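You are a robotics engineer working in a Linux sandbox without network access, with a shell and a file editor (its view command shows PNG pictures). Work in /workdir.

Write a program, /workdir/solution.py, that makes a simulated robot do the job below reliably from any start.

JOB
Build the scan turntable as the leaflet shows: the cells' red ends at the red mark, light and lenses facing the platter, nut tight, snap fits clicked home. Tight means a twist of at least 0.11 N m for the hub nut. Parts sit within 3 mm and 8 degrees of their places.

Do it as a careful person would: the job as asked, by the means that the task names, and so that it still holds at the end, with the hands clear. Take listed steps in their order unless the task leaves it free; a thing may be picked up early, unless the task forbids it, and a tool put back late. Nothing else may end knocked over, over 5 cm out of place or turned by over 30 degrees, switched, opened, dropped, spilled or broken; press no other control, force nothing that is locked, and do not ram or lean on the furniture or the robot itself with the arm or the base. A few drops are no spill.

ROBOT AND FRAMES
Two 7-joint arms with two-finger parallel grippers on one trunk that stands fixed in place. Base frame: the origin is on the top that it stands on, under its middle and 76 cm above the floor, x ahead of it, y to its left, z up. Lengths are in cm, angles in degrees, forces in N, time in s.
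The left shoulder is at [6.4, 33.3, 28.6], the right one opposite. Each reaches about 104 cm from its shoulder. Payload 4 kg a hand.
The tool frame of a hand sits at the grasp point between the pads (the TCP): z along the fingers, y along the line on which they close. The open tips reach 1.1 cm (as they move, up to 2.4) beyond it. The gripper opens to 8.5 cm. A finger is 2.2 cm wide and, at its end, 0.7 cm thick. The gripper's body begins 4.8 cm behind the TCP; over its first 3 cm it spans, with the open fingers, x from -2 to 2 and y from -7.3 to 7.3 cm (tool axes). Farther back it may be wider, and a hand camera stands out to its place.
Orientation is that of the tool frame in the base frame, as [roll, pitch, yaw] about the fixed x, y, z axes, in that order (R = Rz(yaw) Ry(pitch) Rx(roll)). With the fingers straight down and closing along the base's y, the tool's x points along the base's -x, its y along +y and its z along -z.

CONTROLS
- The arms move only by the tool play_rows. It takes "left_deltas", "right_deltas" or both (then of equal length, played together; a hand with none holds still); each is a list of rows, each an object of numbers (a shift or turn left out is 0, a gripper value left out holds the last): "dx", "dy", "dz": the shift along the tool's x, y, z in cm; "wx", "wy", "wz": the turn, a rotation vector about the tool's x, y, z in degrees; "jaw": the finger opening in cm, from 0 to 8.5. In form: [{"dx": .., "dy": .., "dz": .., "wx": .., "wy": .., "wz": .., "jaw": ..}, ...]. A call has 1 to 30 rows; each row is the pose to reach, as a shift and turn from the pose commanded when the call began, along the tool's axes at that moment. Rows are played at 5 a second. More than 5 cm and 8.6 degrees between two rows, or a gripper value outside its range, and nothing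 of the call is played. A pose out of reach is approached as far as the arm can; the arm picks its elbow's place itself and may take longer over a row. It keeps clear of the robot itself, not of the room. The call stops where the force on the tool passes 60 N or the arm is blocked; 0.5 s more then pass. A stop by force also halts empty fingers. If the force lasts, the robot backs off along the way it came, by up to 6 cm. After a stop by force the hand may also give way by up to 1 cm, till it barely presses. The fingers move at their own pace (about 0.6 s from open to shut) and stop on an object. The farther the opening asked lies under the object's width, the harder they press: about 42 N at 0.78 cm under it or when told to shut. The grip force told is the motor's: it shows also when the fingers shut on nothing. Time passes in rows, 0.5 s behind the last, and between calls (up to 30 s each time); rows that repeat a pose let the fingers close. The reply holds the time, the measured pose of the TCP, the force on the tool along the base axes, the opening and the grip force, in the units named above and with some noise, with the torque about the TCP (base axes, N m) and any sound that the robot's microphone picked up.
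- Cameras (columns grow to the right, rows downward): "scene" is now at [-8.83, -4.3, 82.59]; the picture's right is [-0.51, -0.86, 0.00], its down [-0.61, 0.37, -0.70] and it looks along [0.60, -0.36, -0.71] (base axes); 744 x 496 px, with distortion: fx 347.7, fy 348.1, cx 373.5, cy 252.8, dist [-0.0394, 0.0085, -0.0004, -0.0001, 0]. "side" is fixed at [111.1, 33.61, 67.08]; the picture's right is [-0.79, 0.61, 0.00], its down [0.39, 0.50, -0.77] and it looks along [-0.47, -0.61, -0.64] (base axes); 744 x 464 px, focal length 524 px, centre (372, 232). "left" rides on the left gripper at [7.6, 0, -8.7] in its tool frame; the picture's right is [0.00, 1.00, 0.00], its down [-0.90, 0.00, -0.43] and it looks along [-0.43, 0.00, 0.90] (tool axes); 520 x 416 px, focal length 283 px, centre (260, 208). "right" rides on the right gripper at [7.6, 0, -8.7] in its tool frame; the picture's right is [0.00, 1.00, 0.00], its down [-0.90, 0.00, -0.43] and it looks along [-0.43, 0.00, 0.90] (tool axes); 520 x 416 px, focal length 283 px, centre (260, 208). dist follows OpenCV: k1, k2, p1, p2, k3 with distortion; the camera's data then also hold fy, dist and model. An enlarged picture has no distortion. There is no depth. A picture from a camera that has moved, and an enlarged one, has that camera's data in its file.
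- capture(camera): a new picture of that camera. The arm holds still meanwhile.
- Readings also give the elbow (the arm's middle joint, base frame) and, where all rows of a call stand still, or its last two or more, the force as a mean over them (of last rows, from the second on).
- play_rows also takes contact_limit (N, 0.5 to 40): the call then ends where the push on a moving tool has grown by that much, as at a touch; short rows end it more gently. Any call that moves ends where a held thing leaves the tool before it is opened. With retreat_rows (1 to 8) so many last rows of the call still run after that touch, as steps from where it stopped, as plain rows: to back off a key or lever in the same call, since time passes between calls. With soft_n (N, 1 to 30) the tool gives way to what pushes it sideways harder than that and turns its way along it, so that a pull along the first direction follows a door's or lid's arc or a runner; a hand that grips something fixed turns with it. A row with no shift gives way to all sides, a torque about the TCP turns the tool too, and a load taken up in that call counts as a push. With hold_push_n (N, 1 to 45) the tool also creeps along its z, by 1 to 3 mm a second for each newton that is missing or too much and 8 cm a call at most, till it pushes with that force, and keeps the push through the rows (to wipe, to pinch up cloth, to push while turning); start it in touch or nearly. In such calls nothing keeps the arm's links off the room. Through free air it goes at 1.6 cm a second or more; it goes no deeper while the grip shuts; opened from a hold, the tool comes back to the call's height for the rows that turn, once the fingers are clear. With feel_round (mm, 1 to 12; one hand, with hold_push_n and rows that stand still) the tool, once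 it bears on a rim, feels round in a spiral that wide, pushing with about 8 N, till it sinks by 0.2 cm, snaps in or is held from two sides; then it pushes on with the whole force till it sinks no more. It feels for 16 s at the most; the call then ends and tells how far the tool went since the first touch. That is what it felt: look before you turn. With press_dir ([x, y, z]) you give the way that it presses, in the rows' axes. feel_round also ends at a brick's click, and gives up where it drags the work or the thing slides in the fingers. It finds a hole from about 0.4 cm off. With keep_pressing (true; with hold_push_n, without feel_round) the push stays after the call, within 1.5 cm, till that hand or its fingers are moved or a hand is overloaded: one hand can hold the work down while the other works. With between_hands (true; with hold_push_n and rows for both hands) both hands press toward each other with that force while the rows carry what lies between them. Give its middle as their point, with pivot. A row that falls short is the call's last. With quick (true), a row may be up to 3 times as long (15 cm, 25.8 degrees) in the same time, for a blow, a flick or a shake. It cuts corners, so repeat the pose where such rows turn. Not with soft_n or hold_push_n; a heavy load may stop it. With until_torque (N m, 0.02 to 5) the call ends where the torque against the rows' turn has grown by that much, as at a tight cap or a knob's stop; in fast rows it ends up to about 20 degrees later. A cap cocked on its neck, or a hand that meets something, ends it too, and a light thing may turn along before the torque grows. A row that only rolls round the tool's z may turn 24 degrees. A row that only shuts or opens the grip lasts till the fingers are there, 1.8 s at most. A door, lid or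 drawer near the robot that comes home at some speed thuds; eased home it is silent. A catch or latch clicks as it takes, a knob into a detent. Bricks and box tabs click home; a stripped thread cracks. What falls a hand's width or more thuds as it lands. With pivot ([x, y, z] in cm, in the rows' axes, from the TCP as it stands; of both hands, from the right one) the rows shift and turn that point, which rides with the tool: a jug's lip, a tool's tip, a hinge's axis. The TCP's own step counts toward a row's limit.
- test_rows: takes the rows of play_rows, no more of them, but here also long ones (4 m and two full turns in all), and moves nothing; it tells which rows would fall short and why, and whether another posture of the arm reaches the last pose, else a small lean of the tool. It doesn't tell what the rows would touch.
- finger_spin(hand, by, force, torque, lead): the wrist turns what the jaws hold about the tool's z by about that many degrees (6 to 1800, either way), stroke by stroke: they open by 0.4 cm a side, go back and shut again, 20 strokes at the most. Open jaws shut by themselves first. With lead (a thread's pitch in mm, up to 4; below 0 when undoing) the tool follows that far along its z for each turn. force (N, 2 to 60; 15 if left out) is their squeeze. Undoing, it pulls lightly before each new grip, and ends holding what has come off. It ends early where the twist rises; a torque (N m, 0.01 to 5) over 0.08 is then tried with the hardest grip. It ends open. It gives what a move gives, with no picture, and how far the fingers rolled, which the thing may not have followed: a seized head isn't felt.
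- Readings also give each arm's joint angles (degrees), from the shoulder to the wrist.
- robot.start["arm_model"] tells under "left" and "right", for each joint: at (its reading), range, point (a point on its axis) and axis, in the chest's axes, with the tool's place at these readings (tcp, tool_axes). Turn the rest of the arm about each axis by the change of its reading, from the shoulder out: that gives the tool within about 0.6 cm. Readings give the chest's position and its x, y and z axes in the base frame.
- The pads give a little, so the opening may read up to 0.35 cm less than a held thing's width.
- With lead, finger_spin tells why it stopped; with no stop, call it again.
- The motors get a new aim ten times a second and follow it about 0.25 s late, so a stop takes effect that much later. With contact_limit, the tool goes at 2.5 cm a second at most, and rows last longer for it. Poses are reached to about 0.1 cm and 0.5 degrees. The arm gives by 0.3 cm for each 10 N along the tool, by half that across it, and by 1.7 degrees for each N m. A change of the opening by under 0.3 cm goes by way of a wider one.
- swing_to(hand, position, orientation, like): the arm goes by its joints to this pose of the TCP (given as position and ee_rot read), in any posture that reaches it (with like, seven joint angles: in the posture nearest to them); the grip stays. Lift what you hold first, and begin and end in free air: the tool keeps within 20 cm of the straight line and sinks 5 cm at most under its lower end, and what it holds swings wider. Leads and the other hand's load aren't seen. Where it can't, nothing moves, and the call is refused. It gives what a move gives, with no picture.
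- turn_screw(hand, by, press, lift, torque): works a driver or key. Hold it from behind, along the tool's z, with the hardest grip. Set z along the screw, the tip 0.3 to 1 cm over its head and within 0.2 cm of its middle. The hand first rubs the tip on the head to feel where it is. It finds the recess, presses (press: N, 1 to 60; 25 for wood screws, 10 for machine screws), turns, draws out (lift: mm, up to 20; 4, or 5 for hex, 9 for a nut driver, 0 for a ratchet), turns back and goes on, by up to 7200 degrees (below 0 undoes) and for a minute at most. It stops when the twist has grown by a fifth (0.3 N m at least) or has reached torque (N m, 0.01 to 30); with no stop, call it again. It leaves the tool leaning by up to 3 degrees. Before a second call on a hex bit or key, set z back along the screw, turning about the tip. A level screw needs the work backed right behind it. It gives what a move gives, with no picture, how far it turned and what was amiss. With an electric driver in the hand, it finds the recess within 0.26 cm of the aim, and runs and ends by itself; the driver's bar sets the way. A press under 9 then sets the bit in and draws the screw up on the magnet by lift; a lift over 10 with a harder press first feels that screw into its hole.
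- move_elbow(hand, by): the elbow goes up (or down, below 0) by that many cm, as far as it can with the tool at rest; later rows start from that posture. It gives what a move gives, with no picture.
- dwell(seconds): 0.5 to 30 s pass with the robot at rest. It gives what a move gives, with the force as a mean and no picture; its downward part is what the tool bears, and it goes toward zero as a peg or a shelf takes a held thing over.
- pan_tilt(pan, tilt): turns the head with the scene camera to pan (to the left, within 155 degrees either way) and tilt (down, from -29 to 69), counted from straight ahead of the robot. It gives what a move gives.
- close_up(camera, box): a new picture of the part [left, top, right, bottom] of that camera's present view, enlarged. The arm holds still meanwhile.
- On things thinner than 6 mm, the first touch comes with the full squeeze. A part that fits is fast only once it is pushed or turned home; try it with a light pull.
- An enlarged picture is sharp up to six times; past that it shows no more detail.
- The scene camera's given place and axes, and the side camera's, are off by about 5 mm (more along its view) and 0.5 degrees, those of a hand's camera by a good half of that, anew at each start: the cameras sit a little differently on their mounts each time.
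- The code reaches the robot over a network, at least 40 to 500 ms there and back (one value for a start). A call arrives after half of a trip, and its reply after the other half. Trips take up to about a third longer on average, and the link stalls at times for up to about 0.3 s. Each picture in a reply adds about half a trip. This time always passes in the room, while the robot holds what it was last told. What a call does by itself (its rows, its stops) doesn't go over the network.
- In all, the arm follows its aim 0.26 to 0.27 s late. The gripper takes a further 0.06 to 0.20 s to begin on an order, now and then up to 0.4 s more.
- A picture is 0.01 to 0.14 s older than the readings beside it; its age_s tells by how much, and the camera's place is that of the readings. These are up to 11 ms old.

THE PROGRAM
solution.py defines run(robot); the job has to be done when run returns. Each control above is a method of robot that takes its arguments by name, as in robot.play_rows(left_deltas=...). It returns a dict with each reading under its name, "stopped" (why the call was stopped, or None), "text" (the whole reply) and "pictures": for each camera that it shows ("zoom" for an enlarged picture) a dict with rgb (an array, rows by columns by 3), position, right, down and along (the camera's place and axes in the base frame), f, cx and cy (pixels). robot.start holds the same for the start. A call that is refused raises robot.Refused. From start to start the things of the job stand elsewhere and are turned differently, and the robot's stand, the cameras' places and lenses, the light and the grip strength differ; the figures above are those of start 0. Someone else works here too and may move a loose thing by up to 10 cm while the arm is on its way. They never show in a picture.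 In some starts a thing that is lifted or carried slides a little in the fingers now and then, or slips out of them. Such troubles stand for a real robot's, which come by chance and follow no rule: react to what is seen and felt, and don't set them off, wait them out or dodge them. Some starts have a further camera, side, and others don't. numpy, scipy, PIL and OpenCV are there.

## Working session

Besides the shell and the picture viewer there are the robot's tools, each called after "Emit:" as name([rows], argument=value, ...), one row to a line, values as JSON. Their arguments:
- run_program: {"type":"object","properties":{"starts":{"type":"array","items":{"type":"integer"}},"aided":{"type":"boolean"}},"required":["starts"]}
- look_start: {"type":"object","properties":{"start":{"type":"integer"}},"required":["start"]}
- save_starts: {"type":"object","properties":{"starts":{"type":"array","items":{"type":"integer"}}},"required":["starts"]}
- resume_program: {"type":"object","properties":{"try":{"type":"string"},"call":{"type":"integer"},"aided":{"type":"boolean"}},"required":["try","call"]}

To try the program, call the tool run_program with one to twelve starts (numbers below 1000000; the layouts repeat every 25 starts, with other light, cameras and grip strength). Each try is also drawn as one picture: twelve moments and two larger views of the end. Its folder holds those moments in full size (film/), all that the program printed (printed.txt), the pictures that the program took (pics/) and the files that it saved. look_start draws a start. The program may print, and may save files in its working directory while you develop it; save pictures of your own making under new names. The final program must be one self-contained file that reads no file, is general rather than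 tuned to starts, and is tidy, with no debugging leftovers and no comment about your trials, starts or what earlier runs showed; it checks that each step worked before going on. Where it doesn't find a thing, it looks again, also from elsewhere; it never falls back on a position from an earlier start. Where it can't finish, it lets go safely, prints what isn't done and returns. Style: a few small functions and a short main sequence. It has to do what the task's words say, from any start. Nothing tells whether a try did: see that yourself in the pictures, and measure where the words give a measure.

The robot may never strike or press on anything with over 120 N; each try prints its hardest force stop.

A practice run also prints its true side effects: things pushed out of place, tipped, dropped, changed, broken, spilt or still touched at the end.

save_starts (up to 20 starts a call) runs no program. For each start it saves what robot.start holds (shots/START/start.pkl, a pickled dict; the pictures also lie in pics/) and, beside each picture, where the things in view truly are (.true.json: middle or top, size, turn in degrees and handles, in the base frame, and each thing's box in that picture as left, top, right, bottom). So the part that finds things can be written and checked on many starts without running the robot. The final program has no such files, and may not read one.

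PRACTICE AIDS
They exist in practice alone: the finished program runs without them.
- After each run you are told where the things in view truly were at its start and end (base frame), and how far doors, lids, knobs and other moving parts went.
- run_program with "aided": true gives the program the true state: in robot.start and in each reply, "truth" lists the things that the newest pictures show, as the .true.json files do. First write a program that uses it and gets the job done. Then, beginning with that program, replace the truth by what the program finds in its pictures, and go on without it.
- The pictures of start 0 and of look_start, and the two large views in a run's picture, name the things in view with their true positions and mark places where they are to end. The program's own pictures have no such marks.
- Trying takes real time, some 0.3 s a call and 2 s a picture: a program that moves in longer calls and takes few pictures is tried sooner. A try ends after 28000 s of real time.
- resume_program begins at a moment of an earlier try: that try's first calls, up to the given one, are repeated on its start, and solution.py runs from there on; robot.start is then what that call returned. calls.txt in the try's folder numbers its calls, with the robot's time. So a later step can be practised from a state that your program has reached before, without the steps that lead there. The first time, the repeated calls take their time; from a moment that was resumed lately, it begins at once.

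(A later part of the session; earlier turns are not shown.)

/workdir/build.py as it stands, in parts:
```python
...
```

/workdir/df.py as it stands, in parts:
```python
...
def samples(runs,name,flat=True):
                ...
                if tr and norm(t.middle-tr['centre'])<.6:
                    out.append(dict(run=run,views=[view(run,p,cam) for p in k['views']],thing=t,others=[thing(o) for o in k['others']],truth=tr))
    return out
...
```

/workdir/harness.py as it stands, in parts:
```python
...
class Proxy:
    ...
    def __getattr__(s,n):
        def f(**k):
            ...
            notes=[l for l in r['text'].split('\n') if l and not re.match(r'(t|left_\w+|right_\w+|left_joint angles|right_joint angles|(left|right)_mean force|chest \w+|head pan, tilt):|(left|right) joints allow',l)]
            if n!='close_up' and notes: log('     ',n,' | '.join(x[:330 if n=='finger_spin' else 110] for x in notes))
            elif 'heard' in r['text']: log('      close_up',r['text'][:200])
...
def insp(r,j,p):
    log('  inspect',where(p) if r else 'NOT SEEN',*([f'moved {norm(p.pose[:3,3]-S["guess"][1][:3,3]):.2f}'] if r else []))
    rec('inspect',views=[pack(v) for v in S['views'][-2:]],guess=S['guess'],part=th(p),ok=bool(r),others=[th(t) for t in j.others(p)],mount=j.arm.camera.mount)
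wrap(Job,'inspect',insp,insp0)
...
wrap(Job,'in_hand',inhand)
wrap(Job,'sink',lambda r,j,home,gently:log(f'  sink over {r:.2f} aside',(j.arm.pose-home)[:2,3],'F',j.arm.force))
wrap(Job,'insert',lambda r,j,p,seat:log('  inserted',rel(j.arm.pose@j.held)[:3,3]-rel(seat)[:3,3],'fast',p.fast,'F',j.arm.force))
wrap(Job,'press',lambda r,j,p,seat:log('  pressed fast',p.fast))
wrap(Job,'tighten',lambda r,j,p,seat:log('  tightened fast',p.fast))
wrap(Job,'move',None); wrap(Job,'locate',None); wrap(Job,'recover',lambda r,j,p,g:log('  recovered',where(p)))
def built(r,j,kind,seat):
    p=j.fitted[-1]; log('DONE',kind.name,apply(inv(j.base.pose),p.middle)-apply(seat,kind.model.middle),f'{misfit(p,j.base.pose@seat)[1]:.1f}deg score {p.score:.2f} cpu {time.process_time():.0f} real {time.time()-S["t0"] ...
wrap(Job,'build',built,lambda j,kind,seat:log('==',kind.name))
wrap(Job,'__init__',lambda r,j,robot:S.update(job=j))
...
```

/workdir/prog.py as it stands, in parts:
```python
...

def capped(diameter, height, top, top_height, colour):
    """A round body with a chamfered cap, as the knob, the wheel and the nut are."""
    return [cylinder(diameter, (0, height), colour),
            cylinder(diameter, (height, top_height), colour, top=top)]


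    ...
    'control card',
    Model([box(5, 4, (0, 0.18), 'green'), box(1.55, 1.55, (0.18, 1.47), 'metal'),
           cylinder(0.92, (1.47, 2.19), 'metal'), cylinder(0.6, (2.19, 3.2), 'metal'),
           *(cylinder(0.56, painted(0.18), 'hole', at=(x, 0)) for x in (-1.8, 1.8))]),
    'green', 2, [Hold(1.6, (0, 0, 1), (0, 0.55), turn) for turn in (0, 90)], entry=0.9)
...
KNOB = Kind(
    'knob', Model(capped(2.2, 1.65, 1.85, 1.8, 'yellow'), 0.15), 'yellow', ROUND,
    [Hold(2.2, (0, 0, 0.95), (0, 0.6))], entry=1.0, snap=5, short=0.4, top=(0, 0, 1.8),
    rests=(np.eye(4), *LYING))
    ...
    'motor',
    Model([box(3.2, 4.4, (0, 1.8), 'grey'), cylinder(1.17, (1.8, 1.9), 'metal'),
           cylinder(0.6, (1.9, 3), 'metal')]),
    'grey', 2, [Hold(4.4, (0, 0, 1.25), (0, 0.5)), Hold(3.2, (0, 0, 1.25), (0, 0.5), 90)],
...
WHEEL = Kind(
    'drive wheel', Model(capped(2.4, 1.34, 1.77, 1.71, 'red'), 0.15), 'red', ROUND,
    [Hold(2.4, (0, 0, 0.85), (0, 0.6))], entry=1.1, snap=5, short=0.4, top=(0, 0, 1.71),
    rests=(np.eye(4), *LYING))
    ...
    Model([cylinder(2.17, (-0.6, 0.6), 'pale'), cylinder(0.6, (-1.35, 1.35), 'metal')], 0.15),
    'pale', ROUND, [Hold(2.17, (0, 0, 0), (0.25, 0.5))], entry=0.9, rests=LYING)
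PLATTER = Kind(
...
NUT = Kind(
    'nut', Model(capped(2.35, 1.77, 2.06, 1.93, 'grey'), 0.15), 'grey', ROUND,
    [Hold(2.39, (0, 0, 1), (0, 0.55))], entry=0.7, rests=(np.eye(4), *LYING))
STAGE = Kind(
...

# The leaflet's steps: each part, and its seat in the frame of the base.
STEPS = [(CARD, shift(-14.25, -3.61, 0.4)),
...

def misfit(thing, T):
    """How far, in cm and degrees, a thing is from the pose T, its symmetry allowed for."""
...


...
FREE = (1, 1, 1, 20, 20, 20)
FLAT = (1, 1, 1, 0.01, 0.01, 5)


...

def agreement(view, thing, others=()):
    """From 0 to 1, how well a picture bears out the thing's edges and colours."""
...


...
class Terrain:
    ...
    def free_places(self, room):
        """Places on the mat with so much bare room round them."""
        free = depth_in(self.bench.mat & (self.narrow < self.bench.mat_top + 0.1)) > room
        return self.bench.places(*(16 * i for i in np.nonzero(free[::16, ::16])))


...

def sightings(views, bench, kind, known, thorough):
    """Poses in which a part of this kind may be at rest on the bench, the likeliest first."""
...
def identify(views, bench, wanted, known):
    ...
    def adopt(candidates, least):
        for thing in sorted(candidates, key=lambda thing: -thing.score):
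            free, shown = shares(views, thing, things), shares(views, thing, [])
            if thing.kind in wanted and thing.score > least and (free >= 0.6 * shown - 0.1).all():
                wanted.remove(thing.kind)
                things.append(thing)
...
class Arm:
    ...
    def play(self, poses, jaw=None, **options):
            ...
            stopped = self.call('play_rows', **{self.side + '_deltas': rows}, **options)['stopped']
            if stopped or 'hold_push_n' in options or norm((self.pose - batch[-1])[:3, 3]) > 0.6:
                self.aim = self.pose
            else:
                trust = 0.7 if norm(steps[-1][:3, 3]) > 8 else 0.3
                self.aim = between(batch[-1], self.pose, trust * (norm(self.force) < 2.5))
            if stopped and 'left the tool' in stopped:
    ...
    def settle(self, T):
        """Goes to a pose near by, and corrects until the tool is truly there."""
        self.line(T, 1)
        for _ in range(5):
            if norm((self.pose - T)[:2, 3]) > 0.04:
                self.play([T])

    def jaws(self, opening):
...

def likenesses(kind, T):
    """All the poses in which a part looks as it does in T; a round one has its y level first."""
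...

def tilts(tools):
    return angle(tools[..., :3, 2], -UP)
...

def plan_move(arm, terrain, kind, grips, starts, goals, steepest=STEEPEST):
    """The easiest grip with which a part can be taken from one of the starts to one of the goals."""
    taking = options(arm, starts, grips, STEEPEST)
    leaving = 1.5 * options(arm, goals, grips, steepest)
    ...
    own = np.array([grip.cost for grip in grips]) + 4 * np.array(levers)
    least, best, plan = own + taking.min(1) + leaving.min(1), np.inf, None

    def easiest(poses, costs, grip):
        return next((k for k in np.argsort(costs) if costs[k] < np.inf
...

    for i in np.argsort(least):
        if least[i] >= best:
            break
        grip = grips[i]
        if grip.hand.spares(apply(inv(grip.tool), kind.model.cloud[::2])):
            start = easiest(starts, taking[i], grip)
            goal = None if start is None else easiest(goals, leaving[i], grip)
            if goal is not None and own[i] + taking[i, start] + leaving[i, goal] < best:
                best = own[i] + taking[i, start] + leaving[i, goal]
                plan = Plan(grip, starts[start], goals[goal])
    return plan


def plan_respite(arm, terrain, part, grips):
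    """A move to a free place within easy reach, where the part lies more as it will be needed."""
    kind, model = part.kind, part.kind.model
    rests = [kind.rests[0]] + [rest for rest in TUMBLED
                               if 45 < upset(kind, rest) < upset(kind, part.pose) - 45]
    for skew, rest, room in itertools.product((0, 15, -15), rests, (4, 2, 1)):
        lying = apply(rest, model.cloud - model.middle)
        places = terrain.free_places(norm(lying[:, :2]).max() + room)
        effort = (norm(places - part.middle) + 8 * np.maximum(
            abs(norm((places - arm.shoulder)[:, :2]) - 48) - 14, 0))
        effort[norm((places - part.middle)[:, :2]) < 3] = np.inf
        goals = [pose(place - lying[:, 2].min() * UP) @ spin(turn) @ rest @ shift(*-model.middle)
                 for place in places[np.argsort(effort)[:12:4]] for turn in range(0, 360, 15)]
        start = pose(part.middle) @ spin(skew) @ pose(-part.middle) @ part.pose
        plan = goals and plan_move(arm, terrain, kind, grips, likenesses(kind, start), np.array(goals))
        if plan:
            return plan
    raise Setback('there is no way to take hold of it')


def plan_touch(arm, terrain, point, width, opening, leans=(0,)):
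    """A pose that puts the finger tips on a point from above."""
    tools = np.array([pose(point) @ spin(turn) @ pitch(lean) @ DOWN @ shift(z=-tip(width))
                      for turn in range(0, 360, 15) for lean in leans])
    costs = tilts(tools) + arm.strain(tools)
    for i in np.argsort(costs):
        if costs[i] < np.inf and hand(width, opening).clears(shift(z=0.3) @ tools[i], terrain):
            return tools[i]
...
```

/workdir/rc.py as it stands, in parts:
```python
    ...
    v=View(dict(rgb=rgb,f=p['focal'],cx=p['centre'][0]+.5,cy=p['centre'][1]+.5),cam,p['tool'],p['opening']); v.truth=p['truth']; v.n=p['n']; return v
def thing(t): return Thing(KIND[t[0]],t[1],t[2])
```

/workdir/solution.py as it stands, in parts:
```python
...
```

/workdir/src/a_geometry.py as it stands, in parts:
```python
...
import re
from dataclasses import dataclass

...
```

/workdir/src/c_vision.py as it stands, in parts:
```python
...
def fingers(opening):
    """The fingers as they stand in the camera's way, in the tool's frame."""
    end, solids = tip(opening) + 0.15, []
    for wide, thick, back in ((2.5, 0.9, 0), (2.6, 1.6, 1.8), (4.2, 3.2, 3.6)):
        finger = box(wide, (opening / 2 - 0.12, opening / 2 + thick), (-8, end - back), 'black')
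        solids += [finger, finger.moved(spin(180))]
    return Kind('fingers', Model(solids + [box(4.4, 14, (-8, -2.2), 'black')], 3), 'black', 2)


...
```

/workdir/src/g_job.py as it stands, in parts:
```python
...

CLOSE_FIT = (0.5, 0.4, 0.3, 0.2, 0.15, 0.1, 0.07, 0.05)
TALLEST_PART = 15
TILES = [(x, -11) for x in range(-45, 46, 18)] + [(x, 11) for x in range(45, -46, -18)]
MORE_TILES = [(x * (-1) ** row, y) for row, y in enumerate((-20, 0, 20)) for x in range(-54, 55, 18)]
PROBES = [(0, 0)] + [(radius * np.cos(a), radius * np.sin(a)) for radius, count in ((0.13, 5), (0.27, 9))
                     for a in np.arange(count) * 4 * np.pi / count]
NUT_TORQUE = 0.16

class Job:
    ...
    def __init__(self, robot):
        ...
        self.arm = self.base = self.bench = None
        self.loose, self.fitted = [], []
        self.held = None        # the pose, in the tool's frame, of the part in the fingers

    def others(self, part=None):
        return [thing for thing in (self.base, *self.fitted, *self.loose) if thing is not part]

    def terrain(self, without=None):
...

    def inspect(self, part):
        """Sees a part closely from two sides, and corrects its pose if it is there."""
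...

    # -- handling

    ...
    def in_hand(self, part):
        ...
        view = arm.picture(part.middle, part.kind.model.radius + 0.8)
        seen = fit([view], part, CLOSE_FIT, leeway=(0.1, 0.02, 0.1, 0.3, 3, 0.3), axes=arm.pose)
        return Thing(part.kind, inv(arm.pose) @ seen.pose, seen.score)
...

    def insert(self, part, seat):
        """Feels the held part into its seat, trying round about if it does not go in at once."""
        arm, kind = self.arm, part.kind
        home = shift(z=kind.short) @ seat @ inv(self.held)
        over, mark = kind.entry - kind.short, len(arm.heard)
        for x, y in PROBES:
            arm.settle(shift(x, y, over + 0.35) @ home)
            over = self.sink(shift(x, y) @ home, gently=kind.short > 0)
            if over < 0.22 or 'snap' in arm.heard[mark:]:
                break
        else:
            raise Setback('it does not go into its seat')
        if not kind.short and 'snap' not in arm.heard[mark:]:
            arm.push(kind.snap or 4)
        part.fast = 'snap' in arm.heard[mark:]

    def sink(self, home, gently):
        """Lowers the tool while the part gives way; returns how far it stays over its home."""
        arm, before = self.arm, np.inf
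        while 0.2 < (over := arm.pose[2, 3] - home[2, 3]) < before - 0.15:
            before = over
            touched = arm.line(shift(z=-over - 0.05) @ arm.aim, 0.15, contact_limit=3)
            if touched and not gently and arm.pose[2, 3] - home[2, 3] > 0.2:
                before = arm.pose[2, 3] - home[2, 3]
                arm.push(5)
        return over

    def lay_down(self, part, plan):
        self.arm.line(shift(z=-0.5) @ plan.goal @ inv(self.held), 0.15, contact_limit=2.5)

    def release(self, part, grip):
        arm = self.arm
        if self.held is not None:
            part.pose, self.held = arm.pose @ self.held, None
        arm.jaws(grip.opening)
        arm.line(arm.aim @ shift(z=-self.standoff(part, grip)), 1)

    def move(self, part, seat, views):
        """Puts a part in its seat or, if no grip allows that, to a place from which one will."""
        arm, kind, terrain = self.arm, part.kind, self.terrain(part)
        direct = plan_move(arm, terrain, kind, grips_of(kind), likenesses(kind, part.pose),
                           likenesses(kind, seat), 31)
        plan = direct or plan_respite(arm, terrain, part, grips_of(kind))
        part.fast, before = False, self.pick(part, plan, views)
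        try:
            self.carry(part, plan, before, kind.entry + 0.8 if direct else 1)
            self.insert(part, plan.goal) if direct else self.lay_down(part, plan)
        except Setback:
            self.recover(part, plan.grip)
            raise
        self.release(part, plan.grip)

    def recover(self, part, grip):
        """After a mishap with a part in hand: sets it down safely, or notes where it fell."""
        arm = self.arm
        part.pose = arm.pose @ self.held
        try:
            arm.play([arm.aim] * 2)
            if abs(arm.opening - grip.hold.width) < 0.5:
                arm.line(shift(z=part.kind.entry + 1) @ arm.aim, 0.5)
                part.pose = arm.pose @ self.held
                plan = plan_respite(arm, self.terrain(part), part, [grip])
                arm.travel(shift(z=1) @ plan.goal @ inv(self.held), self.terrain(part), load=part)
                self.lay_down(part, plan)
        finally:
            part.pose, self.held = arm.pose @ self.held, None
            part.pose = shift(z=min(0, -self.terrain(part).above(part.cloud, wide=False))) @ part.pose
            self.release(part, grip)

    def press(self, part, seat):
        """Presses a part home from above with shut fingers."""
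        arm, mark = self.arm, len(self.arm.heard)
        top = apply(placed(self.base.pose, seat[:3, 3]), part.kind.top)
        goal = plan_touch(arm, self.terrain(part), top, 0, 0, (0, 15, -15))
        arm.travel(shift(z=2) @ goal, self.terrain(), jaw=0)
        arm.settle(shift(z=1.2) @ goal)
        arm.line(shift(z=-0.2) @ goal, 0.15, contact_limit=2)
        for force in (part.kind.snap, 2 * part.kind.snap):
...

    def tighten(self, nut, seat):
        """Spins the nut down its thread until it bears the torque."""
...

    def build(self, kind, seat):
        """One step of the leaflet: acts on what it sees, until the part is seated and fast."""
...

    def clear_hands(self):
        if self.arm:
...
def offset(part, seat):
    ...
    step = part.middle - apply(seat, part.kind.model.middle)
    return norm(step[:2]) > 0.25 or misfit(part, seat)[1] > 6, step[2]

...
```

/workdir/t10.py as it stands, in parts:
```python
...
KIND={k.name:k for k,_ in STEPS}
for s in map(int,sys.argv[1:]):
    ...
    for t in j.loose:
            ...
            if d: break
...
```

View /workdir/pics/a.png

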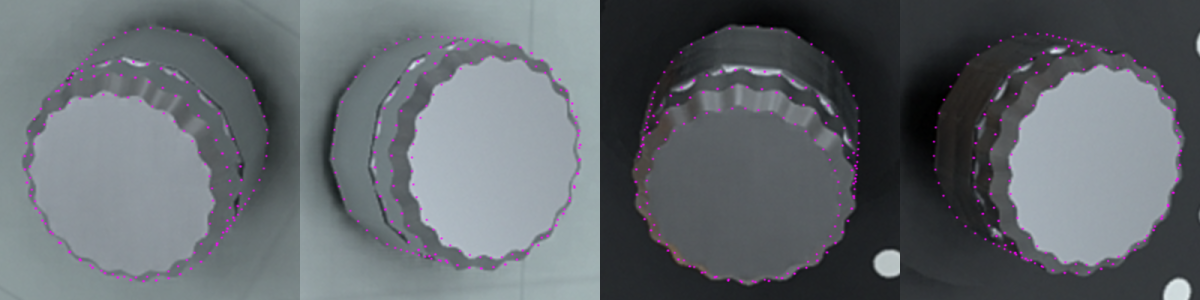

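```bash
cd /workdir; python - <<'E'
def edit(p,*pairs):
    s=open(p).read()
    for a,b in pairs:
        assert s.count(a)==1,(p,a,s.count(a))
        s=s.replace(a,b)
    open(p,'w').write(s)
open('ed.py','w').write('''def edit(p,*pairs):
    p='/workdir/'+p; s=open(p).read()
    for a,b in pairs:
        assert s.count(a)==1,(p,a,s.count(a))
        s=s.replace(a,b)
    open(p,'w').write(s)
def between(p,start,end,new):
    p='/workdir/'+p; s=open(p).read(); i=s.index(start); j=s.index(end,i) if end else len(s)
    open(p,'w').write(s[:i]+new+s[j:])
''')
edit('src/c_vision.py',('''    end, solids = tip(opening) + 0.15, []
    for wide, thick, back in ((2.5, 0.9, 0), (2.6, 1.6, 1.8), (4.2, 3.2, 3.6)):
        finger = box(wide, (opening / 2 - 0.12, opening / 2 + thick), (-8, end - back), 'black')
        solids += [finger, finger.moved(spin(180))]
    return Kind('fingers', Model(solids + [box(4.4, 14, (-8, -2.2), 'black')], 3), 'black', 2)
''','''    end, pad = tip(opening) + 0.1, opening / 2
    finger = [box(2.4, (pad - 0.08, pad + 0.85), (end - 4, end), 'black'),
              box(2.5, (pad - 0.08, pad + 1.5), (end - 4, end - 1.8), 'black'),
              Solid(rectangle(4.2, (0.5, 6.2), -6), rectangle(4.2, (pad, pad + 2), end - 3.6), 'black')]
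    return Kind('fingers', Model(finger + moved(finger, spin(180)), 3), 'black', 2)
'''))
E
python build.py; python - <<'E'
from rc import *
run='023_start10'; R=recs(run); cam=camera_of(R); ims=[];lab=[]
for tag,k in R:
    for p in k.get('views',[]):
        if p['n'] in (3,550,1283,1285,776) :
            v=view(run,p,cam); m=v.covered([],0); im=v.rgb.copy(); im=np.uint8(255*(im/255)**.6); im[cv2.dilate(m,np.ones((3,3)))>m]=(255,0,255); ims.append(im)
V,B=load(10); v=V[5]; m=v.covered([],0); im=np.uint8(255*(v.rgb/255)**.6); im[cv2.dilate(m,np.ones((3,3)))>m]=(255,0,255); ims.append(im)
mosaic(ims[-4:],2,'pics/a.png',.9)
E
```

```text
1587 lines
```

View /workdir/pics/a.png

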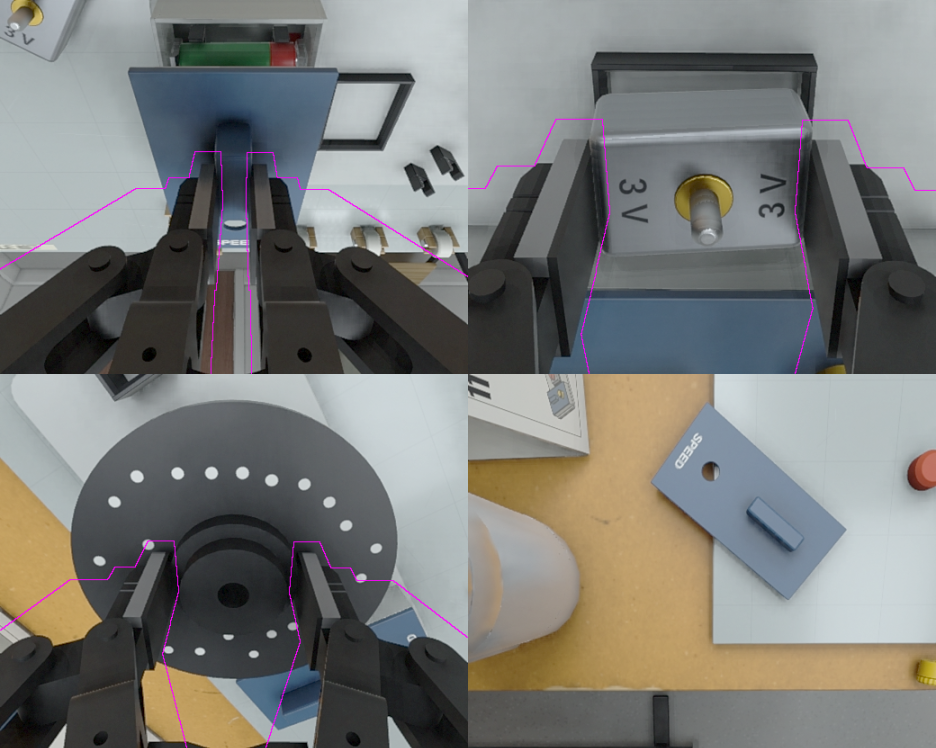

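```bash
cd /workdir; python - <<'E'
from ed import *
edit('src/c_vision.py',('''    finger = [box(2.4, (pad - 0.08, pad + 0.85), (end - 4, end), 'black'),
              box(2.5, (pad - 0.08, pad + 1.5), (end - 4, end - 1.8), 'black'),
              Solid(rectangle(4.2, (0.5, 6.2), -6), rectangle(4.2, (pad, pad + 2), end - 3.6), 'black')]
''','''    finger = [box(2.3, (pad - 0.08, pad + 0.8), (end - 4, end), 'black'),
              box(2.4, (pad - 0.08, pad + 1.5), (end - 5.5, end - 1.9), 'black'),
              Solid(rectangle(3.9, (0.5, 6.2), -7), rectangle(3.9, (pad, pad + 2), end - 5), 'black')]
'''),
('''def agreement(view, thing, others=()):''','''def levelled(thing):
    """The thing, tipped the least way that lets it stand or lie level."""
    axes = likenesses(thing.kind, thing.pose)[0, :3, :3].T
    upmost = max([*axes, *-axes], key=lambda axis: axis[2])
    return Thing(thing.kind, pose(thing.middle, swing(upmost, UP)) @ pose(-thing.middle) @ thing.pose)


def fit_resting(views, guess, others):
    """The best fit from a guess; a level one unless the pictures clearly speak against it."""
    free = fit(views, guess, CLOSE_FIT, others)
    level = fit(views, levelled(free), CLOSE_FIT[2:], others, LEVEL)
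    return level if level.score > free.score - 0.02 else free


def agreement(view, thing, others=()):'''),
('''FLAT = (1, 1, 1, 0.01, 0.01, 5)
''','''LEVEL = (1, 1, 1, 0.01, 0.01, 5)
CLOSE_FIT = (0.4, 0.3, 0.2, 0.15, 0.1, 0.07, 0.05, 0.05)
'''))
# move likenesses into vision
s=open('src/f_plan.py').read(); i=s.index('def likenesses'); j=s.index('def tilts'); fn=s[i:j]
open('src/f_plan.py','w').write(s[:i]+s[j:])
edit('src/c_vision.py',('def misfit(thing, T):',fn+'def misfit(thing, T):'))
edit('src/b_kit.py',
('''def capped(diameter, height, top, top_height, colour):
    """A round body with a chamfered cap, as the knob, the wheel and the nut are."""
    return [cylinder(diameter, (0, height), colour),
            cylinder(diameter, (height, top_height), colour, top=top)]
''','''def turned(colour, *profile):
    """A round body through these diameters and heights, with the mouth of a bore in its foot."""
    return [cylinder(0.66, painted(-profile[0][1]), 'hole').moved(pitch(180)),
            *(cylinder(lower, (bottom, top), colour, top=upper)
              for (lower, bottom), (upper, top) in zip(profile, profile[1:]) if top > bottom)]


def shaft(bottom, top):
    return [cylinder(0.62, (bottom, top - 0.2), 'metal', corners=12),
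            cylinder(0.62, (top - 0.2, top), 'metal', top=0.33, corners=12)]
'''),
('''    Model([box(5, 4, (0, 0.18), 'green'), box(1.55, 1.55, (0.18, 1.47), 'metal'),
           cylinder(0.92, (1.47, 2.19), 'metal'), cylinder(0.6, (2.19, 3.2), 'metal'),
           *(cylinder(0.56, painted(0.18), 'hole', at=(x, 0)) for x in (-1.8, 1.8))]),''',
'''    Model([box(5, 4, (0, 0.16), 'green'), box(1.52, 1.52, (0.16, 1.44), 'metal'),
           cylinder(0.9, (1.44, 2.18), 'metal'), *shaft(2.18, 3.28),
           *(cylinder(0.56, painted(0.16), 'hole', at=(x, 0)) for x in (-1.8, 1.8))]),'''),
('''    'knob', Model(capped(2.2, 1.65, 1.85, 1.8, 'yellow'), 0.15), 'yellow', ROUND,
    [Hold(2.2,''','''    'knob', Model(turned('yellow', (2.2, 0), (2.2, 1.28), (2.16, 1.66), (1.88, 1.82)), 0.15),
    'yellow', ROUND, [Hold(2.2,'''),
('''    Model([box(3.2, 4.4, (0, 1.8), 'grey'), cylinder(1.17, (1.8, 1.9), 'metal'),
           cylinder(0.6, (1.9, 3), 'metal')]),''','''    Model([box(3.1, 4.22, (0, 1.8), 'grey'), cylinder(1.15, (1.8, 1.93), 'metal'),
           *shaft(1.93, 3)]),'''),
('''    'drive wheel', Model(capped(2.4, 1.34, 1.77, 1.71, 'red'), 0.15), 'red', ROUND,
    [Hold(''','''    'drive wheel', Model(turned('red', (2.4, 0), (2.4, 1.34), (1.77, 1.71)), 0.15),
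    'red', ROUND, [Hold('''),
('''    'nut', Model(capped(2.35, 1.77, 2.06, 1.93, 'grey'), 0.15), 'grey', ROUND,
    [Hold(2.39, (0, 0, 1), (0, 0.55))], entry=0.7''','''    'nut',
    Model(turned('grey', (1.33, 0), (1.33, 0.42), (2.36, 0.42), (2.36, 1.4), (2.35, 1.76),
                 (2.07, 1.94)), 0.15),
    'grey', ROUND, [Hold(2.36, (0, 0, 1.1), (0, 0.55))], entry=0.7'''),
("(0.25, 0.5))], entry=0.9, rests=LYING)","(0.25, 0.5))], entry=1.7, rests=LYING)"),
)
between('src/b_kit.py',"# The leaflet's steps",None,'''# The leaflet's steps: each part, what it goes on, and its seat in the frame of that.
STEPS = [(CARD, BASE, shift(-14.25, -3.61, 0.4)),
         *((CELL, BASE, shift(-14.24, y, 1.05) @ pitch(90)) for y in (0.8, 4.01)),
         (COVER, BASE, shift(-14.24, 0, 1.6)),
         (KNOB, CARD, shift(z=2.2)),
         (MOTOR, BASE, shift(-7.75)),
         (WHEEL, MOTOR, shift(z=1.93)),
         (BUSH, BASE, shift(z=1.33)),
         *((ROLLER, BASE, spin(turn) @ shift(4.81, 0, 1.2) @ pitch(90)) for turn in (0, 120, 240)),
         (PLATTER, BASE, shift(z=2.33)),
         (NUT, BASE, shift(z=5.2)),
         (STAGE, BASE, shift(z=3.78)),
         (MAST, BASE, shift(9.52)),
         (LIGHT, MAST, shift(-2.4, 0, 8.23)),
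         (HEAD, MAST, shift(z=12.5))]
''')
edit('src/d_bench.py',
('''            free, shown = shares(views, thing, things), shares(views, thing, [])
            if thing.kind in wanted and thing.score > least and (free >= 0.6 * shown - 0.1).all():
''','''            if thing.kind in wanted and thing.score > least and apart(views, thing, things):
'''),
('''def sightings(''','''def apart(views, thing, others):
    """Whether a thing is more than a second reading of what the others stand for."""
    inside = any(other.kind.model.holds(apply(inv(other.pose), thing.cloud[::9]), 0.15).mean() > 0.3
                 for other in others)
    return not inside and (shares(views, thing, others) >= 0.6 * shares(views, thing, []) - 0.1).all()


def sightings('''),
('''        """Places on the mat with so much bare room round them."""
        free = depth_in(self.bench.mat & (self.narrow < self.bench.mat_top + 0.1)) > room
        return self.bench.places(*(16 * i for i in np.nonzero(free[::16, ::16])))
''','''        """Places on the mat or the table with so much bare room round them."""
        bench = self.bench
        bare = bench.seen & (self.narrow < bench.mat_top + 0.1)
        free = np.maximum(depth_in(bare & bench.mat), depth_in(bare & ~bench.mat & bench.table) - 1)
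        places = bench.places(*(16 * i for i in np.nonzero(free[::16, ::16] > room)))
        return np.c_[places[:, :2], bench.floor(places)]
'''))
edit('src/e_arm.py',
('''            if stopped or 'hold_push_n' in options or norm((self.pose - batch[-1])[:3, 3]) > 0.6:
                self.aim = self.pose
            else:
''','''            if 'hold_push_n' in options:
                self.aim = shift(z=self.pose[2, 3] - start[2, 3]) @ start
            elif stopped or norm((self.pose - batch[-1])[:3, 3]) > 0.6:
                way = [between(A, B, share / 10) for A, B in zip([start] + batch, batch)
                       for share in range(11)]
                nearest = min(way, key=lambda T: norm((T - self.pose)[:3, 3]))
                self.aim = nearest if norm((nearest - self.pose)[:3, 3]) < 0.25 else self.pose
            else:
'''),
('''                trust = 0.7 if norm(steps[-1][:3, 3]) > 8 else 0.3
''','''                trust = 0.6 if norm(steps[-1][:3, 3]) > 8 else 0.2
'''),
('''        """Goes to a pose near by, and corrects until the tool is truly there."""
        self.line(T, 1)
        for _ in range(5):
            if norm((self.pose - T)[:2, 3]) > 0.04:
                self.play([T])
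''','''        """Goes to a pose near by, and corrects if the tool is not truly there."""
        self.line(T, 1)
        for _ in range(3):
            if norm((self.pose - T)[:2, 3]) > 0.11:
                self.play([T])
'''))
between('src/f_plan.py','''    def easiest(poses, costs, grip):''','def plan_touch','''    for i in np.argsort(least):
        if least[i] >= best:
            break
        grip = grips[i]
        if grip.hand.spares(apply(inv(grip.tool), kind.model.cloud[::2])):
            start = easiest(terrain, grip, starts, taking[i])
            goal = None if start is None else easiest(terrain, grip, goals, leaving[i])
            if goal is not None and own[i] + taking[i, start] + leaving[i, goal] < best:
                best = own[i] + taking[i, start] + leaving[i, goal]
                plan = Plan(grip, starts[start], goals[goal])
    return plan


def resting_places(arm, terrain, part, rests):
    """Lots of poses in which a part can be laid down within easy reach, the roomiest first."""
    model = part.kind.model
    for rest, room in itertools.product(rests, (4, 2, 1)):
        lying = apply(rest, model.cloud - model.middle)
        places = terrain.free_places(norm(lying[:, :2]).max() + room)
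        away = norm((places - part.middle)[:, :2])
        effort = (away + 40 * (away < 3) + 15 * (places[:, 2] < 0.1)
                  + 8 * np.maximum(abs(norm((places - arm.shoulder)[:, :2]) - 48) - 14, 0))
        if len(places):
            yield np.array([pose(place - lying[:, 2].min() * UP) @ spin(turn) @ rest @ spin(flip)
                            @ shift(*-model.middle) for place in places[np.argsort(effort)[:12:4]]
                            for turn in range(0, 360, 15)
                            for flip in (0, 180)[:min(part.kind.folds, 2)]])


def plan_respite(arm, terrain, part):
    """A move to a free place, where the part lies more as it will be needed."""
    kind = part.kind
    rests = [kind.rests[0]] + [rest for rest in TUMBLED
                               if 45 < upset(kind, rest) < upset(kind, part.pose) - 45]
    for skew in (0, 15, -15):
        starts = likenesses(kind, pose(part.middle) @ spin(skew) @ pose(-part.middle) @ part.pose)
        for goals in resting_places(arm, terrain, part, rests):
            if plan := plan_move(arm, terrain, kind, starts, goals):
                return plan
    raise Setback('there is no way to take hold of it')


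def plan_lay_down(arm, terrain, part, plan):
    """A free place for the part in the fingers; failing that, the place that it came from."""
    for goals in resting_places(arm, terrain, part, part.kind.rests[:1]):
        k = easiest(terrain, plan.grip, goals, options(arm, goals, [plan.grip], STEEPEST)[0])
        if k is not None:
            return goals[k]
    return plan.start


''')
edit('src/f_plan.py',
('''def plan_move(arm, terrain, kind, grips, starts, goals, steepest=STEEPEST):
    """The easiest grip with which a part can be taken from one of the starts to one of the goals."""
''','''def easiest(terrain, grip, poses, costs):
    """The number of the cheapest pose in which the hand has room."""
    return next((k for k in np.argsort(costs) if costs[k] < np.inf
                 and grip.hand.clears(poses[k] @ grip.tool, terrain)), None)


def plan_move(arm, terrain, kind, starts, goals, steepest=STEEPEST):
    """The easiest grip that takes a part from one of the starts to one of the goals."""
    grips = grips_of(kind)
'''),
('''    least, best, plan = own + taking.min(1) + leaving.min(1), np.inf, None

''','''    least, best, plan = own + taking.min(1) + leaving.min(1), np.inf, None
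'''))
E
grep -n "STEPS" src/*.py *.py | grep -v "^prog.py" | cut -c1-140
```

```text
src/b_kit.py:171:STEPS = [(CARD, BASE, shift(-14.25, -3.61, 0.4)),
src/g_job.py:78:        self.loose = identify(tiles, self.bench, [kind for kind, _ in STEPS], [self.base])
src/g_job.py:330:        for kind, seat in STEPS:
src/g_job.py:334:        left = ', '.join(kind.name for kind, _ in STEPS[len(job.fitted):])
rc.py:3:KIND={k.name:k for k in [BASE]+[k for k,_ in STEPS]}
t10.py:3:KIND={k.name:k for k,_ in STEPS}
t10.py:13:    for kind,seat in STEPS:
t8.py:8:    things=identify(V[1:],bench,[k for k,_ in STEPS],[base]); t2=time.time()
t8.py:18:    print(s,f'{base.score:.2f} {t1-t0:.0f}+{t2-t1:.0f}s',len(things),cam.cast,' '.join(out),[k.name for k,_ in STEPS if [t.kind for
t9.py:2:KIND={k.name:k for k,_ in STEPS}
```

```bash
cd /workdir; python - <<'E'
from ed import *
edit('src/g_job.py',
('''CLOSE_FIT = (0.5, 0.4, 0.3, 0.2, 0.15, 0.1, 0.07, 0.05)
''',''),
('''PROBES = [(0, 0)] + [(radius * np.cos(a), radius * np.sin(a)) for radius, count in ((0.13, 5), (0.27, 9))
                     for a in np.arange(count) * 4 * np.pi / count]
''','''PROBES = [(0.07 * k ** 0.5 * np.cos(2.4 * k), 0.07 * k ** 0.5 * np.sin(2.4 * k)) for k in range(24)]
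'''),
('''        self.loose, self.fitted = [], []
''','''        self.loose = []
        self.fitted = []        # these have their poses in the frame of the base
'''),
('''        return [thing for thing in (self.base, *self.fitted, *self.loose) if thing is not part]
''','''        return [thing for thing in (self.base, *self.loose) if thing is not part]
'''),
("[kind for kind, _ in STEPS], [self.base])","[step[0] for step in STEPS], [self.base])"),
("left = ', '.join(kind.name for kind, _ in STEPS[len(job.fitted):])","left = ', '.join(step[0].name for step in STEPS[len(job.fitted):])"),
('''        for kind, seat in STEPS:
            job.build(kind, seat)
''','''        for step in STEPS:
            job.build(*step)
'''))
between('src/g_job.py','    def inspect(self, part):','    # -- handling','''    def follow_base(self, views):
        """Corrects the pose of the base, which a push may have shifted."""
        views = list(itertools.compress(views, shares(views, self.base, self.loose) > 0.2))
        if views:
            seen = fit(views, self.base, CLOSE_FIT, self.loose, (0.3, 0.3, 0.001, 0.01, 0.01, 1))
            self.base = seen if seen.score > 0.3 else self.base

    def inspect(self, part):
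        """Sees a part closely from two sides, and corrects its pose if it is there."""
        kind, views, wide, terrain = part.kind, [], [], self.terrain()
        for _ in range(2):
            views.append(self.look(terrain, part.middle, kind.model.radius + 3,
                                   17 + 1.5 * kind.model.radius, 28, views))
            wide.append(self.arm.picture())
        if norm(part.middle - self.base.middle) < 17:
            self.follow_base(wide)
        others = self.others(part)
        best = fit_resting(views, part, others)
        heights = np.arange(0, max(self.terrain(part).height(part.middle), 1) + 0.6, 0.3).clip(0, 15)
        for enough, *ways in ((0.7, 1, 0), (0.58, len(kind.rests), 36), (0.45, 1, 180)):
            if best.score < enough:
                guesses = search(views, kind, turns_of(kind, *ways), part.middle, 2, heights)
                fits = [fit_resting(views, guess, others) for guess in guesses]
                best = max([best] + [thing for thing in fits if not sunk(thing, others)],
                           key=lambda thing: thing.score)
        if best.score < 0.4:
            return None
        part.pose, part.score = best.pose, best.score
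        self.bench.note(wide, self.others())
        return views

    def locate(self, part):
        """Close views of a part: where it was last seen, or else wherever it is to be found."""
        views = part.score and self.inspect(part)
        near = [part.middle * [1, 1, 0] + UP] * bool(part.score)
        for points, tilt in ((near, 0), (near, 30), (self.tiles(TILES), 0), (self.tiles(MORE_TILES), 20)):
            if not views:
                wide = self.overview(self.bench.terrain(self.others(part), TALLEST_PART), points, tilt)
                known = self.others(part)[1:] + [Thing(twin.kind, self.base.pose @ twin.pose)
                                                 for twin in self.fitted if twin.kind is part.kind]
                for guess in distinct(sightings(wide, self.bench, part.kind, known, True))[:3]:
                    if guess.score > 0.25 and not views:
                        part.pose = guess.pose
                        views = self.inspect(part)
        if not views:
            part.score = 0
            raise Lost(f'the {part.kind.name} was not found')
        return views

''')
between('src/g_job.py','    def insert(self, part, seat):','    def release(','''    def insert(self, part, seat):
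        """Feels the held part into its seat, trying round about if it does not go in at once."""
        arm, kind, mark = self.arm, part.kind, len(self.arm.heard)
        home = shift(z=kind.short) @ seat @ inv(self.held)
        over = kind.entry - kind.short
        for tries, (x, y) in enumerate(PROBES):
            arm.settle(shift(x, y, over + 0.3) @ home)
            over = self.sink(home, gently=kind.short > 0)
            if kind.snap and not kind.short and (over < kind.entry - 0.25 or tries > 7):
                over = self.click(kind, mark) - home[2, 3]
            part.fast = 'snap' in arm.heard[mark:]
            if part.fast or over < 0.22:
                return
        raise Setback('it does not go into its seat')

    def sink(self, home, gently):
        """Lowers the tool while the part gives way; returns how far it stays over its home."""
        arm, before = self.arm, np.inf
        while 0.2 < (over := arm.pose[2, 3] - home[2, 3]) < before - 0.15:
            before = over
            touched = arm.line(shift(z=-over - 0.05) @ arm.aim, 0.15, contact_limit=3)
            if touched and not gently and arm.pose[2, 3] - home[2, 3] > 0.2:
                before = arm.pose[2, 3] - home[2, 3]
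                arm.push(4)
        return over

    def click(self, kind, mark):
        """Pushes, and once more harder, until a snap is heard; returns the tool's height."""
        for force in (kind.snap, 1.4 * kind.snap):
            if 'snap' not in self.arm.heard[mark:]:
                self.arm.push(force)
        return self.arm.pose[2, 3]

    def lay_down(self, goal):
        self.arm.line(shift(z=-0.5) @ goal @ inv(self.held), 0.15, contact_limit=2.5)

''')
between('src/g_job.py','    def move(self, part, seat, views):','    def tighten(','''    def move(self, part, seat, views):
        """Puts a part in its seat or, if no grip allows that, to a place from which one will."""
        arm, kind, terrain = self.arm, part.kind, self.terrain(part)
        direct = plan_move(arm, terrain, kind, likenesses(kind, part.pose), likenesses(kind, seat), 31)
        plan = direct or plan_respite(arm, terrain, part)
        part.fast, before = False, self.pick(part, plan, views)
        try:
            self.carry(part, plan, before, kind.entry + 0.8 if direct else 1)
            self.insert(part, plan.goal) if direct else self.lay_down(plan.goal)
        except Setback:
            self.recover(part, plan)
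            raise
        self.release(part, plan.grip)

    def recover(self, part, plan):
        """After a mishap with a part in hand: sets it down safely, or notes where it fell."""
        arm = self.arm
        try:
            arm.play([arm.aim] * 2)
            if abs(arm.opening - plan.grip.hold.width) < 0.5:
                arm.line(shift(z=part.kind.entry + 1) @ arm.aim, 0.5)
                part.pose, terrain = arm.pose @ self.held, self.terrain(part)
                goal = plan_lay_down(arm, terrain, part, plan)
                arm.travel(shift(z=1) @ goal @ inv(self.held), terrain, load=part)
                self.lay_down(goal)
        finally:
            part.pose, self.held = arm.pose @ self.held, None
            part.pose = shift(z=min(0, -self.terrain(part).above(part.cloud, wide=False))) @ part.pose
            self.release(part, plan.grip)

    def press(self, part):
        """Presses a part home from above with shut fingers."""
        arm, mark = self.arm, len(self.arm.heard)
        top = apply(placed(self.base.pose, part.pose[:3, 3]), part.kind.top)
        goal = plan_touch(arm, self.terrain(part), top, 0, 0, (0, 15, -15))
        arm.travel(shift(z=2) @ goal, self.terrain(), jaw=0)
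        arm.settle(shift(z=0.6) @ goal)
        arm.line(shift(z=-0.6) @ goal, 0.15, contact_limit=2)
        self.click(part.kind, mark)
        arm.line(shift(z=2) @ goal, 1)
        part.fast = 'snap' in arm.heard[mark:]

''')
between('src/g_job.py','    def build(self, kind, seat):','    def clear_hands','''    def build(self, kind, support, place):
        """One step of the leaflet: acts on what it sees, until the part is seated and fast."""
        place = next((thing.pose for thing in self.fitted if thing.kind is support), np.eye(4)) @ place
        part = max((thing for thing in self.loose if thing.kind is kind),
                   key=lambda thing: thing.score, default=Thing(kind, shift(z=-50)))
        self.loose += [part] * (part not in self.loose)
        pressed = 0
        for _ in range(12):
            try:
                views = self.locate(part)
                seat = self.base.pose @ place
                aside, over = offset(part, seat)
                if aside or not -0.9 < over < 0.7 or pressed == 2:
                    pressed = 0
                    self.move(part, seat, views)
                elif kind is NUT and not part.fast:
                    self.tighten(part, seat)
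                elif kind.snap and not (part.fast and over < 0.28):
                    pressed += 1
                    self.press(part)
                elif over < 0.22 or part.fast:
                    return self.add_to_base(part)
                else:
                    self.move(part, seat, views)
            except Lost:
                raise
            except Setback as setback:
                print(f'{kind.name}: {setback}; trying again')
        raise Setback(f'the {kind.name} could not be fitted')

    def add_to_base(self, part):
        self.loose.remove(part)
        self.fitted.append(Thing(part.kind, inv(self.base.pose) @ part.pose))
        solids = self.base.kind.model.solids + moved(part.kind.model.solids, self.fitted[-1].pose)
        self.base = Thing(replace(BASE, model=Model(solids, 0.4)), self.base.pose)

''')
edit('src/g_job.py',("    return norm(step[:2]) > 0.25 or misfit(part, seat)[1] > 6, step[2]","    return norm(step[:2]) > 0.28 or misfit(part, seat)[1] > 7, step[2]"),
("leeway=(0.1, 0.02, 0.1, 0.3, 3, 0.3), axes=arm.pose)","leeway=(0.2, 0.03, 0.2, 1.5, 4, 1), axes=arm.pose)"))
edit('src/a_geometry.py',("from dataclasses import dataclass","from dataclasses import dataclass, replace"))
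between('src/d_bench.py','def apart(','def sightings(','''def sunk(thing, others):
    """Whether much of a thing lies within one of the others."""
    return any(other.kind.model.holds(apply(inv(other.pose), thing.cloud[::9]), 0.1).mean() > 0.5
               for other in others)


def apart(views, thing, others):
    """Whether a thing is more than a second reading of what the others stand for."""
    return (not sunk(thing, others)
            and (shares(views, thing, others) >= 0.6 * shares(views, thing, []) - 0.1).all())


''')
edit('harness.py',
("wrap(Job,'press',lambda r,j,p,seat:","wrap(Job,'press',lambda r,j,p:"),
("""def built(r,j,kind,seat):
    p=j.fitted[-1]; log('DONE',kind.name,apply(inv(j.base.pose),p.middle)-apply(seat,kind.model.middle),f'{misfit(p,j.base.pose@seat)[1]:.1f}deg score {p.score:.2f} cpu""",
"""def built(r,j,kind,sup,seat):
    seat=next((t.pose for t in j.fitted if t.kind is sup),np.eye(4))@seat
    p=j.fitted[-1]; log('DONE',kind.name,p.middle-apply(seat,kind.model.middle),f'{misfit(p,seat)[1]:.1f}deg cpu"""),
("lambda j,kind,seat:log('==',kind.name))","""lambda j,kind,*a:log('==',kind.name))
def fb0(j,v): S['b0']=j.base
wrap(Job,'follow_base',lambda r,j,v:log('  base moved',(inv(S['b0'].pose)@j.base.pose)[:2,3],rotvec(inv(S['b0'].pose)@j.base.pose)[2:],f'{j.base.score:.2f}' if j.base is not S['b0'] else 'UNSEEN'),fb0)"""),
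("views=[pack(v) for v in S['views'][-2:]],guess","views=[pack(v) for v in S['views'][-4::2]],wide=[pack(v) for v in S['views'][-3::2]],fitted=[th(t) for t in j.fitted],guess"),
("lambda r,j,home,gently:log(f'  sink over {r:.2f} aside',(j.arm.pose-home)[:2,3],'F',j.arm.force))","lambda r,j,home,gently:log(f'  sink over {r:.2f} aside',apply(placed(inv(j.base.pose),[0,0,0]),(j.arm.pose-home)[:3,3])[:2],'F',j.arm.force))"),
("            if n!='close_up' and notes:","            notes=[x for x in notes if 'changed by as much' not in x and not(n=='move_elbow' and 'out of reach' in x)]\n            if n!='close_up' and notes:"),
)
edit('rc.py',("[k for k,_ in STEPS]","[k[0] for k in STEPS]"),("def thing(t): return Thing(KIND[t[0]],t[1],t[2])","""def thing(t): return Thing(KIND[t[0]],t[1],t[2])
def others_of(k):
    O=[thing(o) for o in k['others']]
    if k.get('fitted'): O[0]=Thing(replace(BASE,model=Model(BASE.model.solids+[s for t in k['fitted'] for s in moved(KIND[t[0]].model.solids,t[1])],.4)),O[0].pose)
    return O"""))
edit('df.py',("others=[thing(o) for o in k['others']]","others=others_of(k)"))
import re
for f in('t8.py','t9.py','t10.py'):
    s=open(f).read(); s=re.sub(r'for (\w),_ in STEPS',r'for \1,_,_ in STEPS',s); open(f,'w').write(s)
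edit('t10.py',("    for kind,seat in STEPS:\n","    for kind,sup,seat in STEPS:\n        seat=next((q for k,_,q in STEPS if k is sup),np.eye(4))@seat\n"),
("kind,grips_of(kind),lik","kind,lik"),("T,p,grips_of(kind))","T,p)"),("j.loose.remove(p); j.fitted.append(p);","j.add_to_base(p);"))
E
python build.py; (python t8.py 2 3 4 5 6 8 10 > o1.txt 2>&1 &  python t8.py 13 14 16 17 21 22 23 > o2.txt 2>&1; wait); sleep 20; cat o1.txt o2.txt
```

```text
1668 lines
2 0.63 1+31s 17 [-0.05 -0.01]  []
3 0.65 1+36s 17 [-0.02 -0.01]  []
4 0.65 1+43s 17 [ 0.04 -0.05] moto 0.47 []
5 0.70 1+42s 17 [ 0.02 -0.04] head 0.48 []
6 0.63 1+49s 17 [-0.01 -0.04]  []
8 0.65 1+57s 17 [0.01 0.  ] mast 0.52 !2 ligh 0.49 []
10 0.62 1+46s 17 [-0.06  0.01] ligh 0.49 knob 0.42 []
13 0.64 1+47s 17 [ 0.01 -0.05]  []
14 0.64 1+42s 17 [-0.03 -0.01]  []
16 0.68 1+34s 17 [-0.02 -0.01]  []
17 0.63 1+39s 17 [-0.04 -0.01]  []
21 0.66 1+30s 17 [-0.04  0.02] card 0.34 []
22 0.66 1+44s 17 [ 0.02 -0.04]  []
23 0.66 1+51s 17 [-0.02 -0.02]  []
```

```bash
cd /workdir; (python t10.py 2 3 4 5 6 8 10 > o1.txt 2>&1 &  python t10.py 13 14 16 17 21 22 23 > o2.txt 2>&1; wait); cat o1.txt o2.txt | sed 's/ [a-z]*(0,0)//g'
```

```text
2 7s cell FAIL knob(10,10) bush(25,10,c30) nut(1,10,c30) stag(10,10) ligh(30,30,c10) head FAIL
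3 2s cell(0,0,c30) cove(20,20,c10) whee(20,20,c10) bush(23,10,c30) stag(12,0) ligh*(30,30,c10)(10,10) head(20,20)
4 2s cell(0,0,c14) cove(10,10,c10) moto(17,0) stag(20,20) mast(10,10) ligh*(30,30,c10)(10,10) head(28,20)
5 9s card(0,0,c10) cell FAIL cove(10,10,c22) knob(34,0,c30) stag(10,10) mast*(40,40)(0,0) ligh FAIL head(20,20)
6 4s card(20,20,c10) cell FAIL moto(30,30,c22) whee(19,10) nut(21,0) stag(20,20) mast(20,20) ligh(10,10)
8 7s card(30,30,c22) cell FAIL moto(10,10,c10) whee(23,30,c42) bush FAIL nut(13,0) mast*(39,50,c22)(0,0) ligh(21,10)
10 4s cell(0,0,c44) cove(20,20,c10) knob(57,30,c56) bush(0,0,c42) nut(3,10) stag(20,20) mast*(30,30)(0,0) ligh*(40,40,c22)(10,10) head(28,0)
13 5s cell(0,0,c30) cove(30,30,c10) moto(20,20,c42) stag FAIL ligh*(30,30,c10)(10,10) head*(50,50)(0,0)
14 3s cell(20,20,c22) cove(20,20,c10) stag*(52,60,c10)(0,0) mast*(50,50)(0,0) ligh(20,20,c22)
16 11s card*(20,20,c10)(0,0) cell FAIL cell FAIL moto(10,10,c10) plat(10,10) stag(0,0,c10) ligh FAIL head(9,0)
17 8s cell*(0,0,c12)(0,0) cove(30,30,c10) nut(16,0) stag(20,20) mast FAIL ligh*(30,30,c10)(10,10) head*(50,50,c42)(0,0)
21 2s card*(22,40,c12)(0,0) whee(24,10) bush(16,0,c30) ligh(10,10)
22 4s card*(10,10)(0,0) cove FAIL whee(20,20,c10) bush(0,20,c10) roll(14,0) mast(20,20,c10) ligh(10,10) head(30,0)
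23 6s cell*(0,0)(0,0) cove(30,30,c22) whee(35,0) bush(21,20,c10) nut(3,20,c42) mast(30,30) ligh FAIL head(10,10,c12)
```

```bash
cd /workdir; python - <<'E'
from ed import *
edit('t10.py',("for s in map(int,sys.argv[1:]):","ims=[];lab=[]\nfor s in map(int,sys.argv[1:]):"),
("            except Setback: o+=' FAIL'; break","""            except Setback:
                o+=' FAIL'; r,c=j.bench.cells(p.middle); H=j.bench.stamp(T.narrow.copy()*0,p)>0
                im=cv2.applyColorMap(np.uint8(np.sqrt(T.narrow/28).clip(0,1)*255),cv2.COLORMAP_TURBO)[...,::-1].copy(); im[cv2.dilate(np.uint8(H),np.ones((3,3)))>H]=255
                ims.append(cv2.resize(cv2.getRectSubPix(im,(160,160),(int(c),int(r)))[::-1],(240,240),interpolation=0)); lab.append(f'{s} {o} {norm((p.middle-j.arm.shoulder)[:2]):.0f}')
                v=min(V[1:],key=lambda v:norm(v.project(p.middle)-[260,208])); px=v.project(j.bench.places(*np.mgrid[r-80:r+80:240j,c-80:c+80:240j])); ims.append(sample(v.rgb,px)[::-1]); lab.append(f'z{p.cloud[:,2].min():.2f} u{upset(kind,p.pose):.0f}')
                break"""),
("""        if upset(t.kind,t.pose)<9:""","""        if upset(t.kind,t.pose)<9 and t.cloud[:,2].min()<j.bench.floor(t.middle)+.4:"""),
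("(.1 if t.kind is ROLLER else 0)","(.1 if t.kind is ROLLER else .3*(t.kind is CELL and abs(apply(inv(Bp),t.middle)[1]+12)<.4))"))
open('t10.py','a').write("if ims: mosaic(ims,6,f'pics/f{sys.argv[1]}.png',1,lab)\n")
E
(python t10.py 2 5 6 8 > o1.txt 2>&1 &  python t10.py 13 16 17 22 23 > o2.txt 2>&1; wait); cat o1.txt o2.txt | grep -c FAIL
```

```text
9
```

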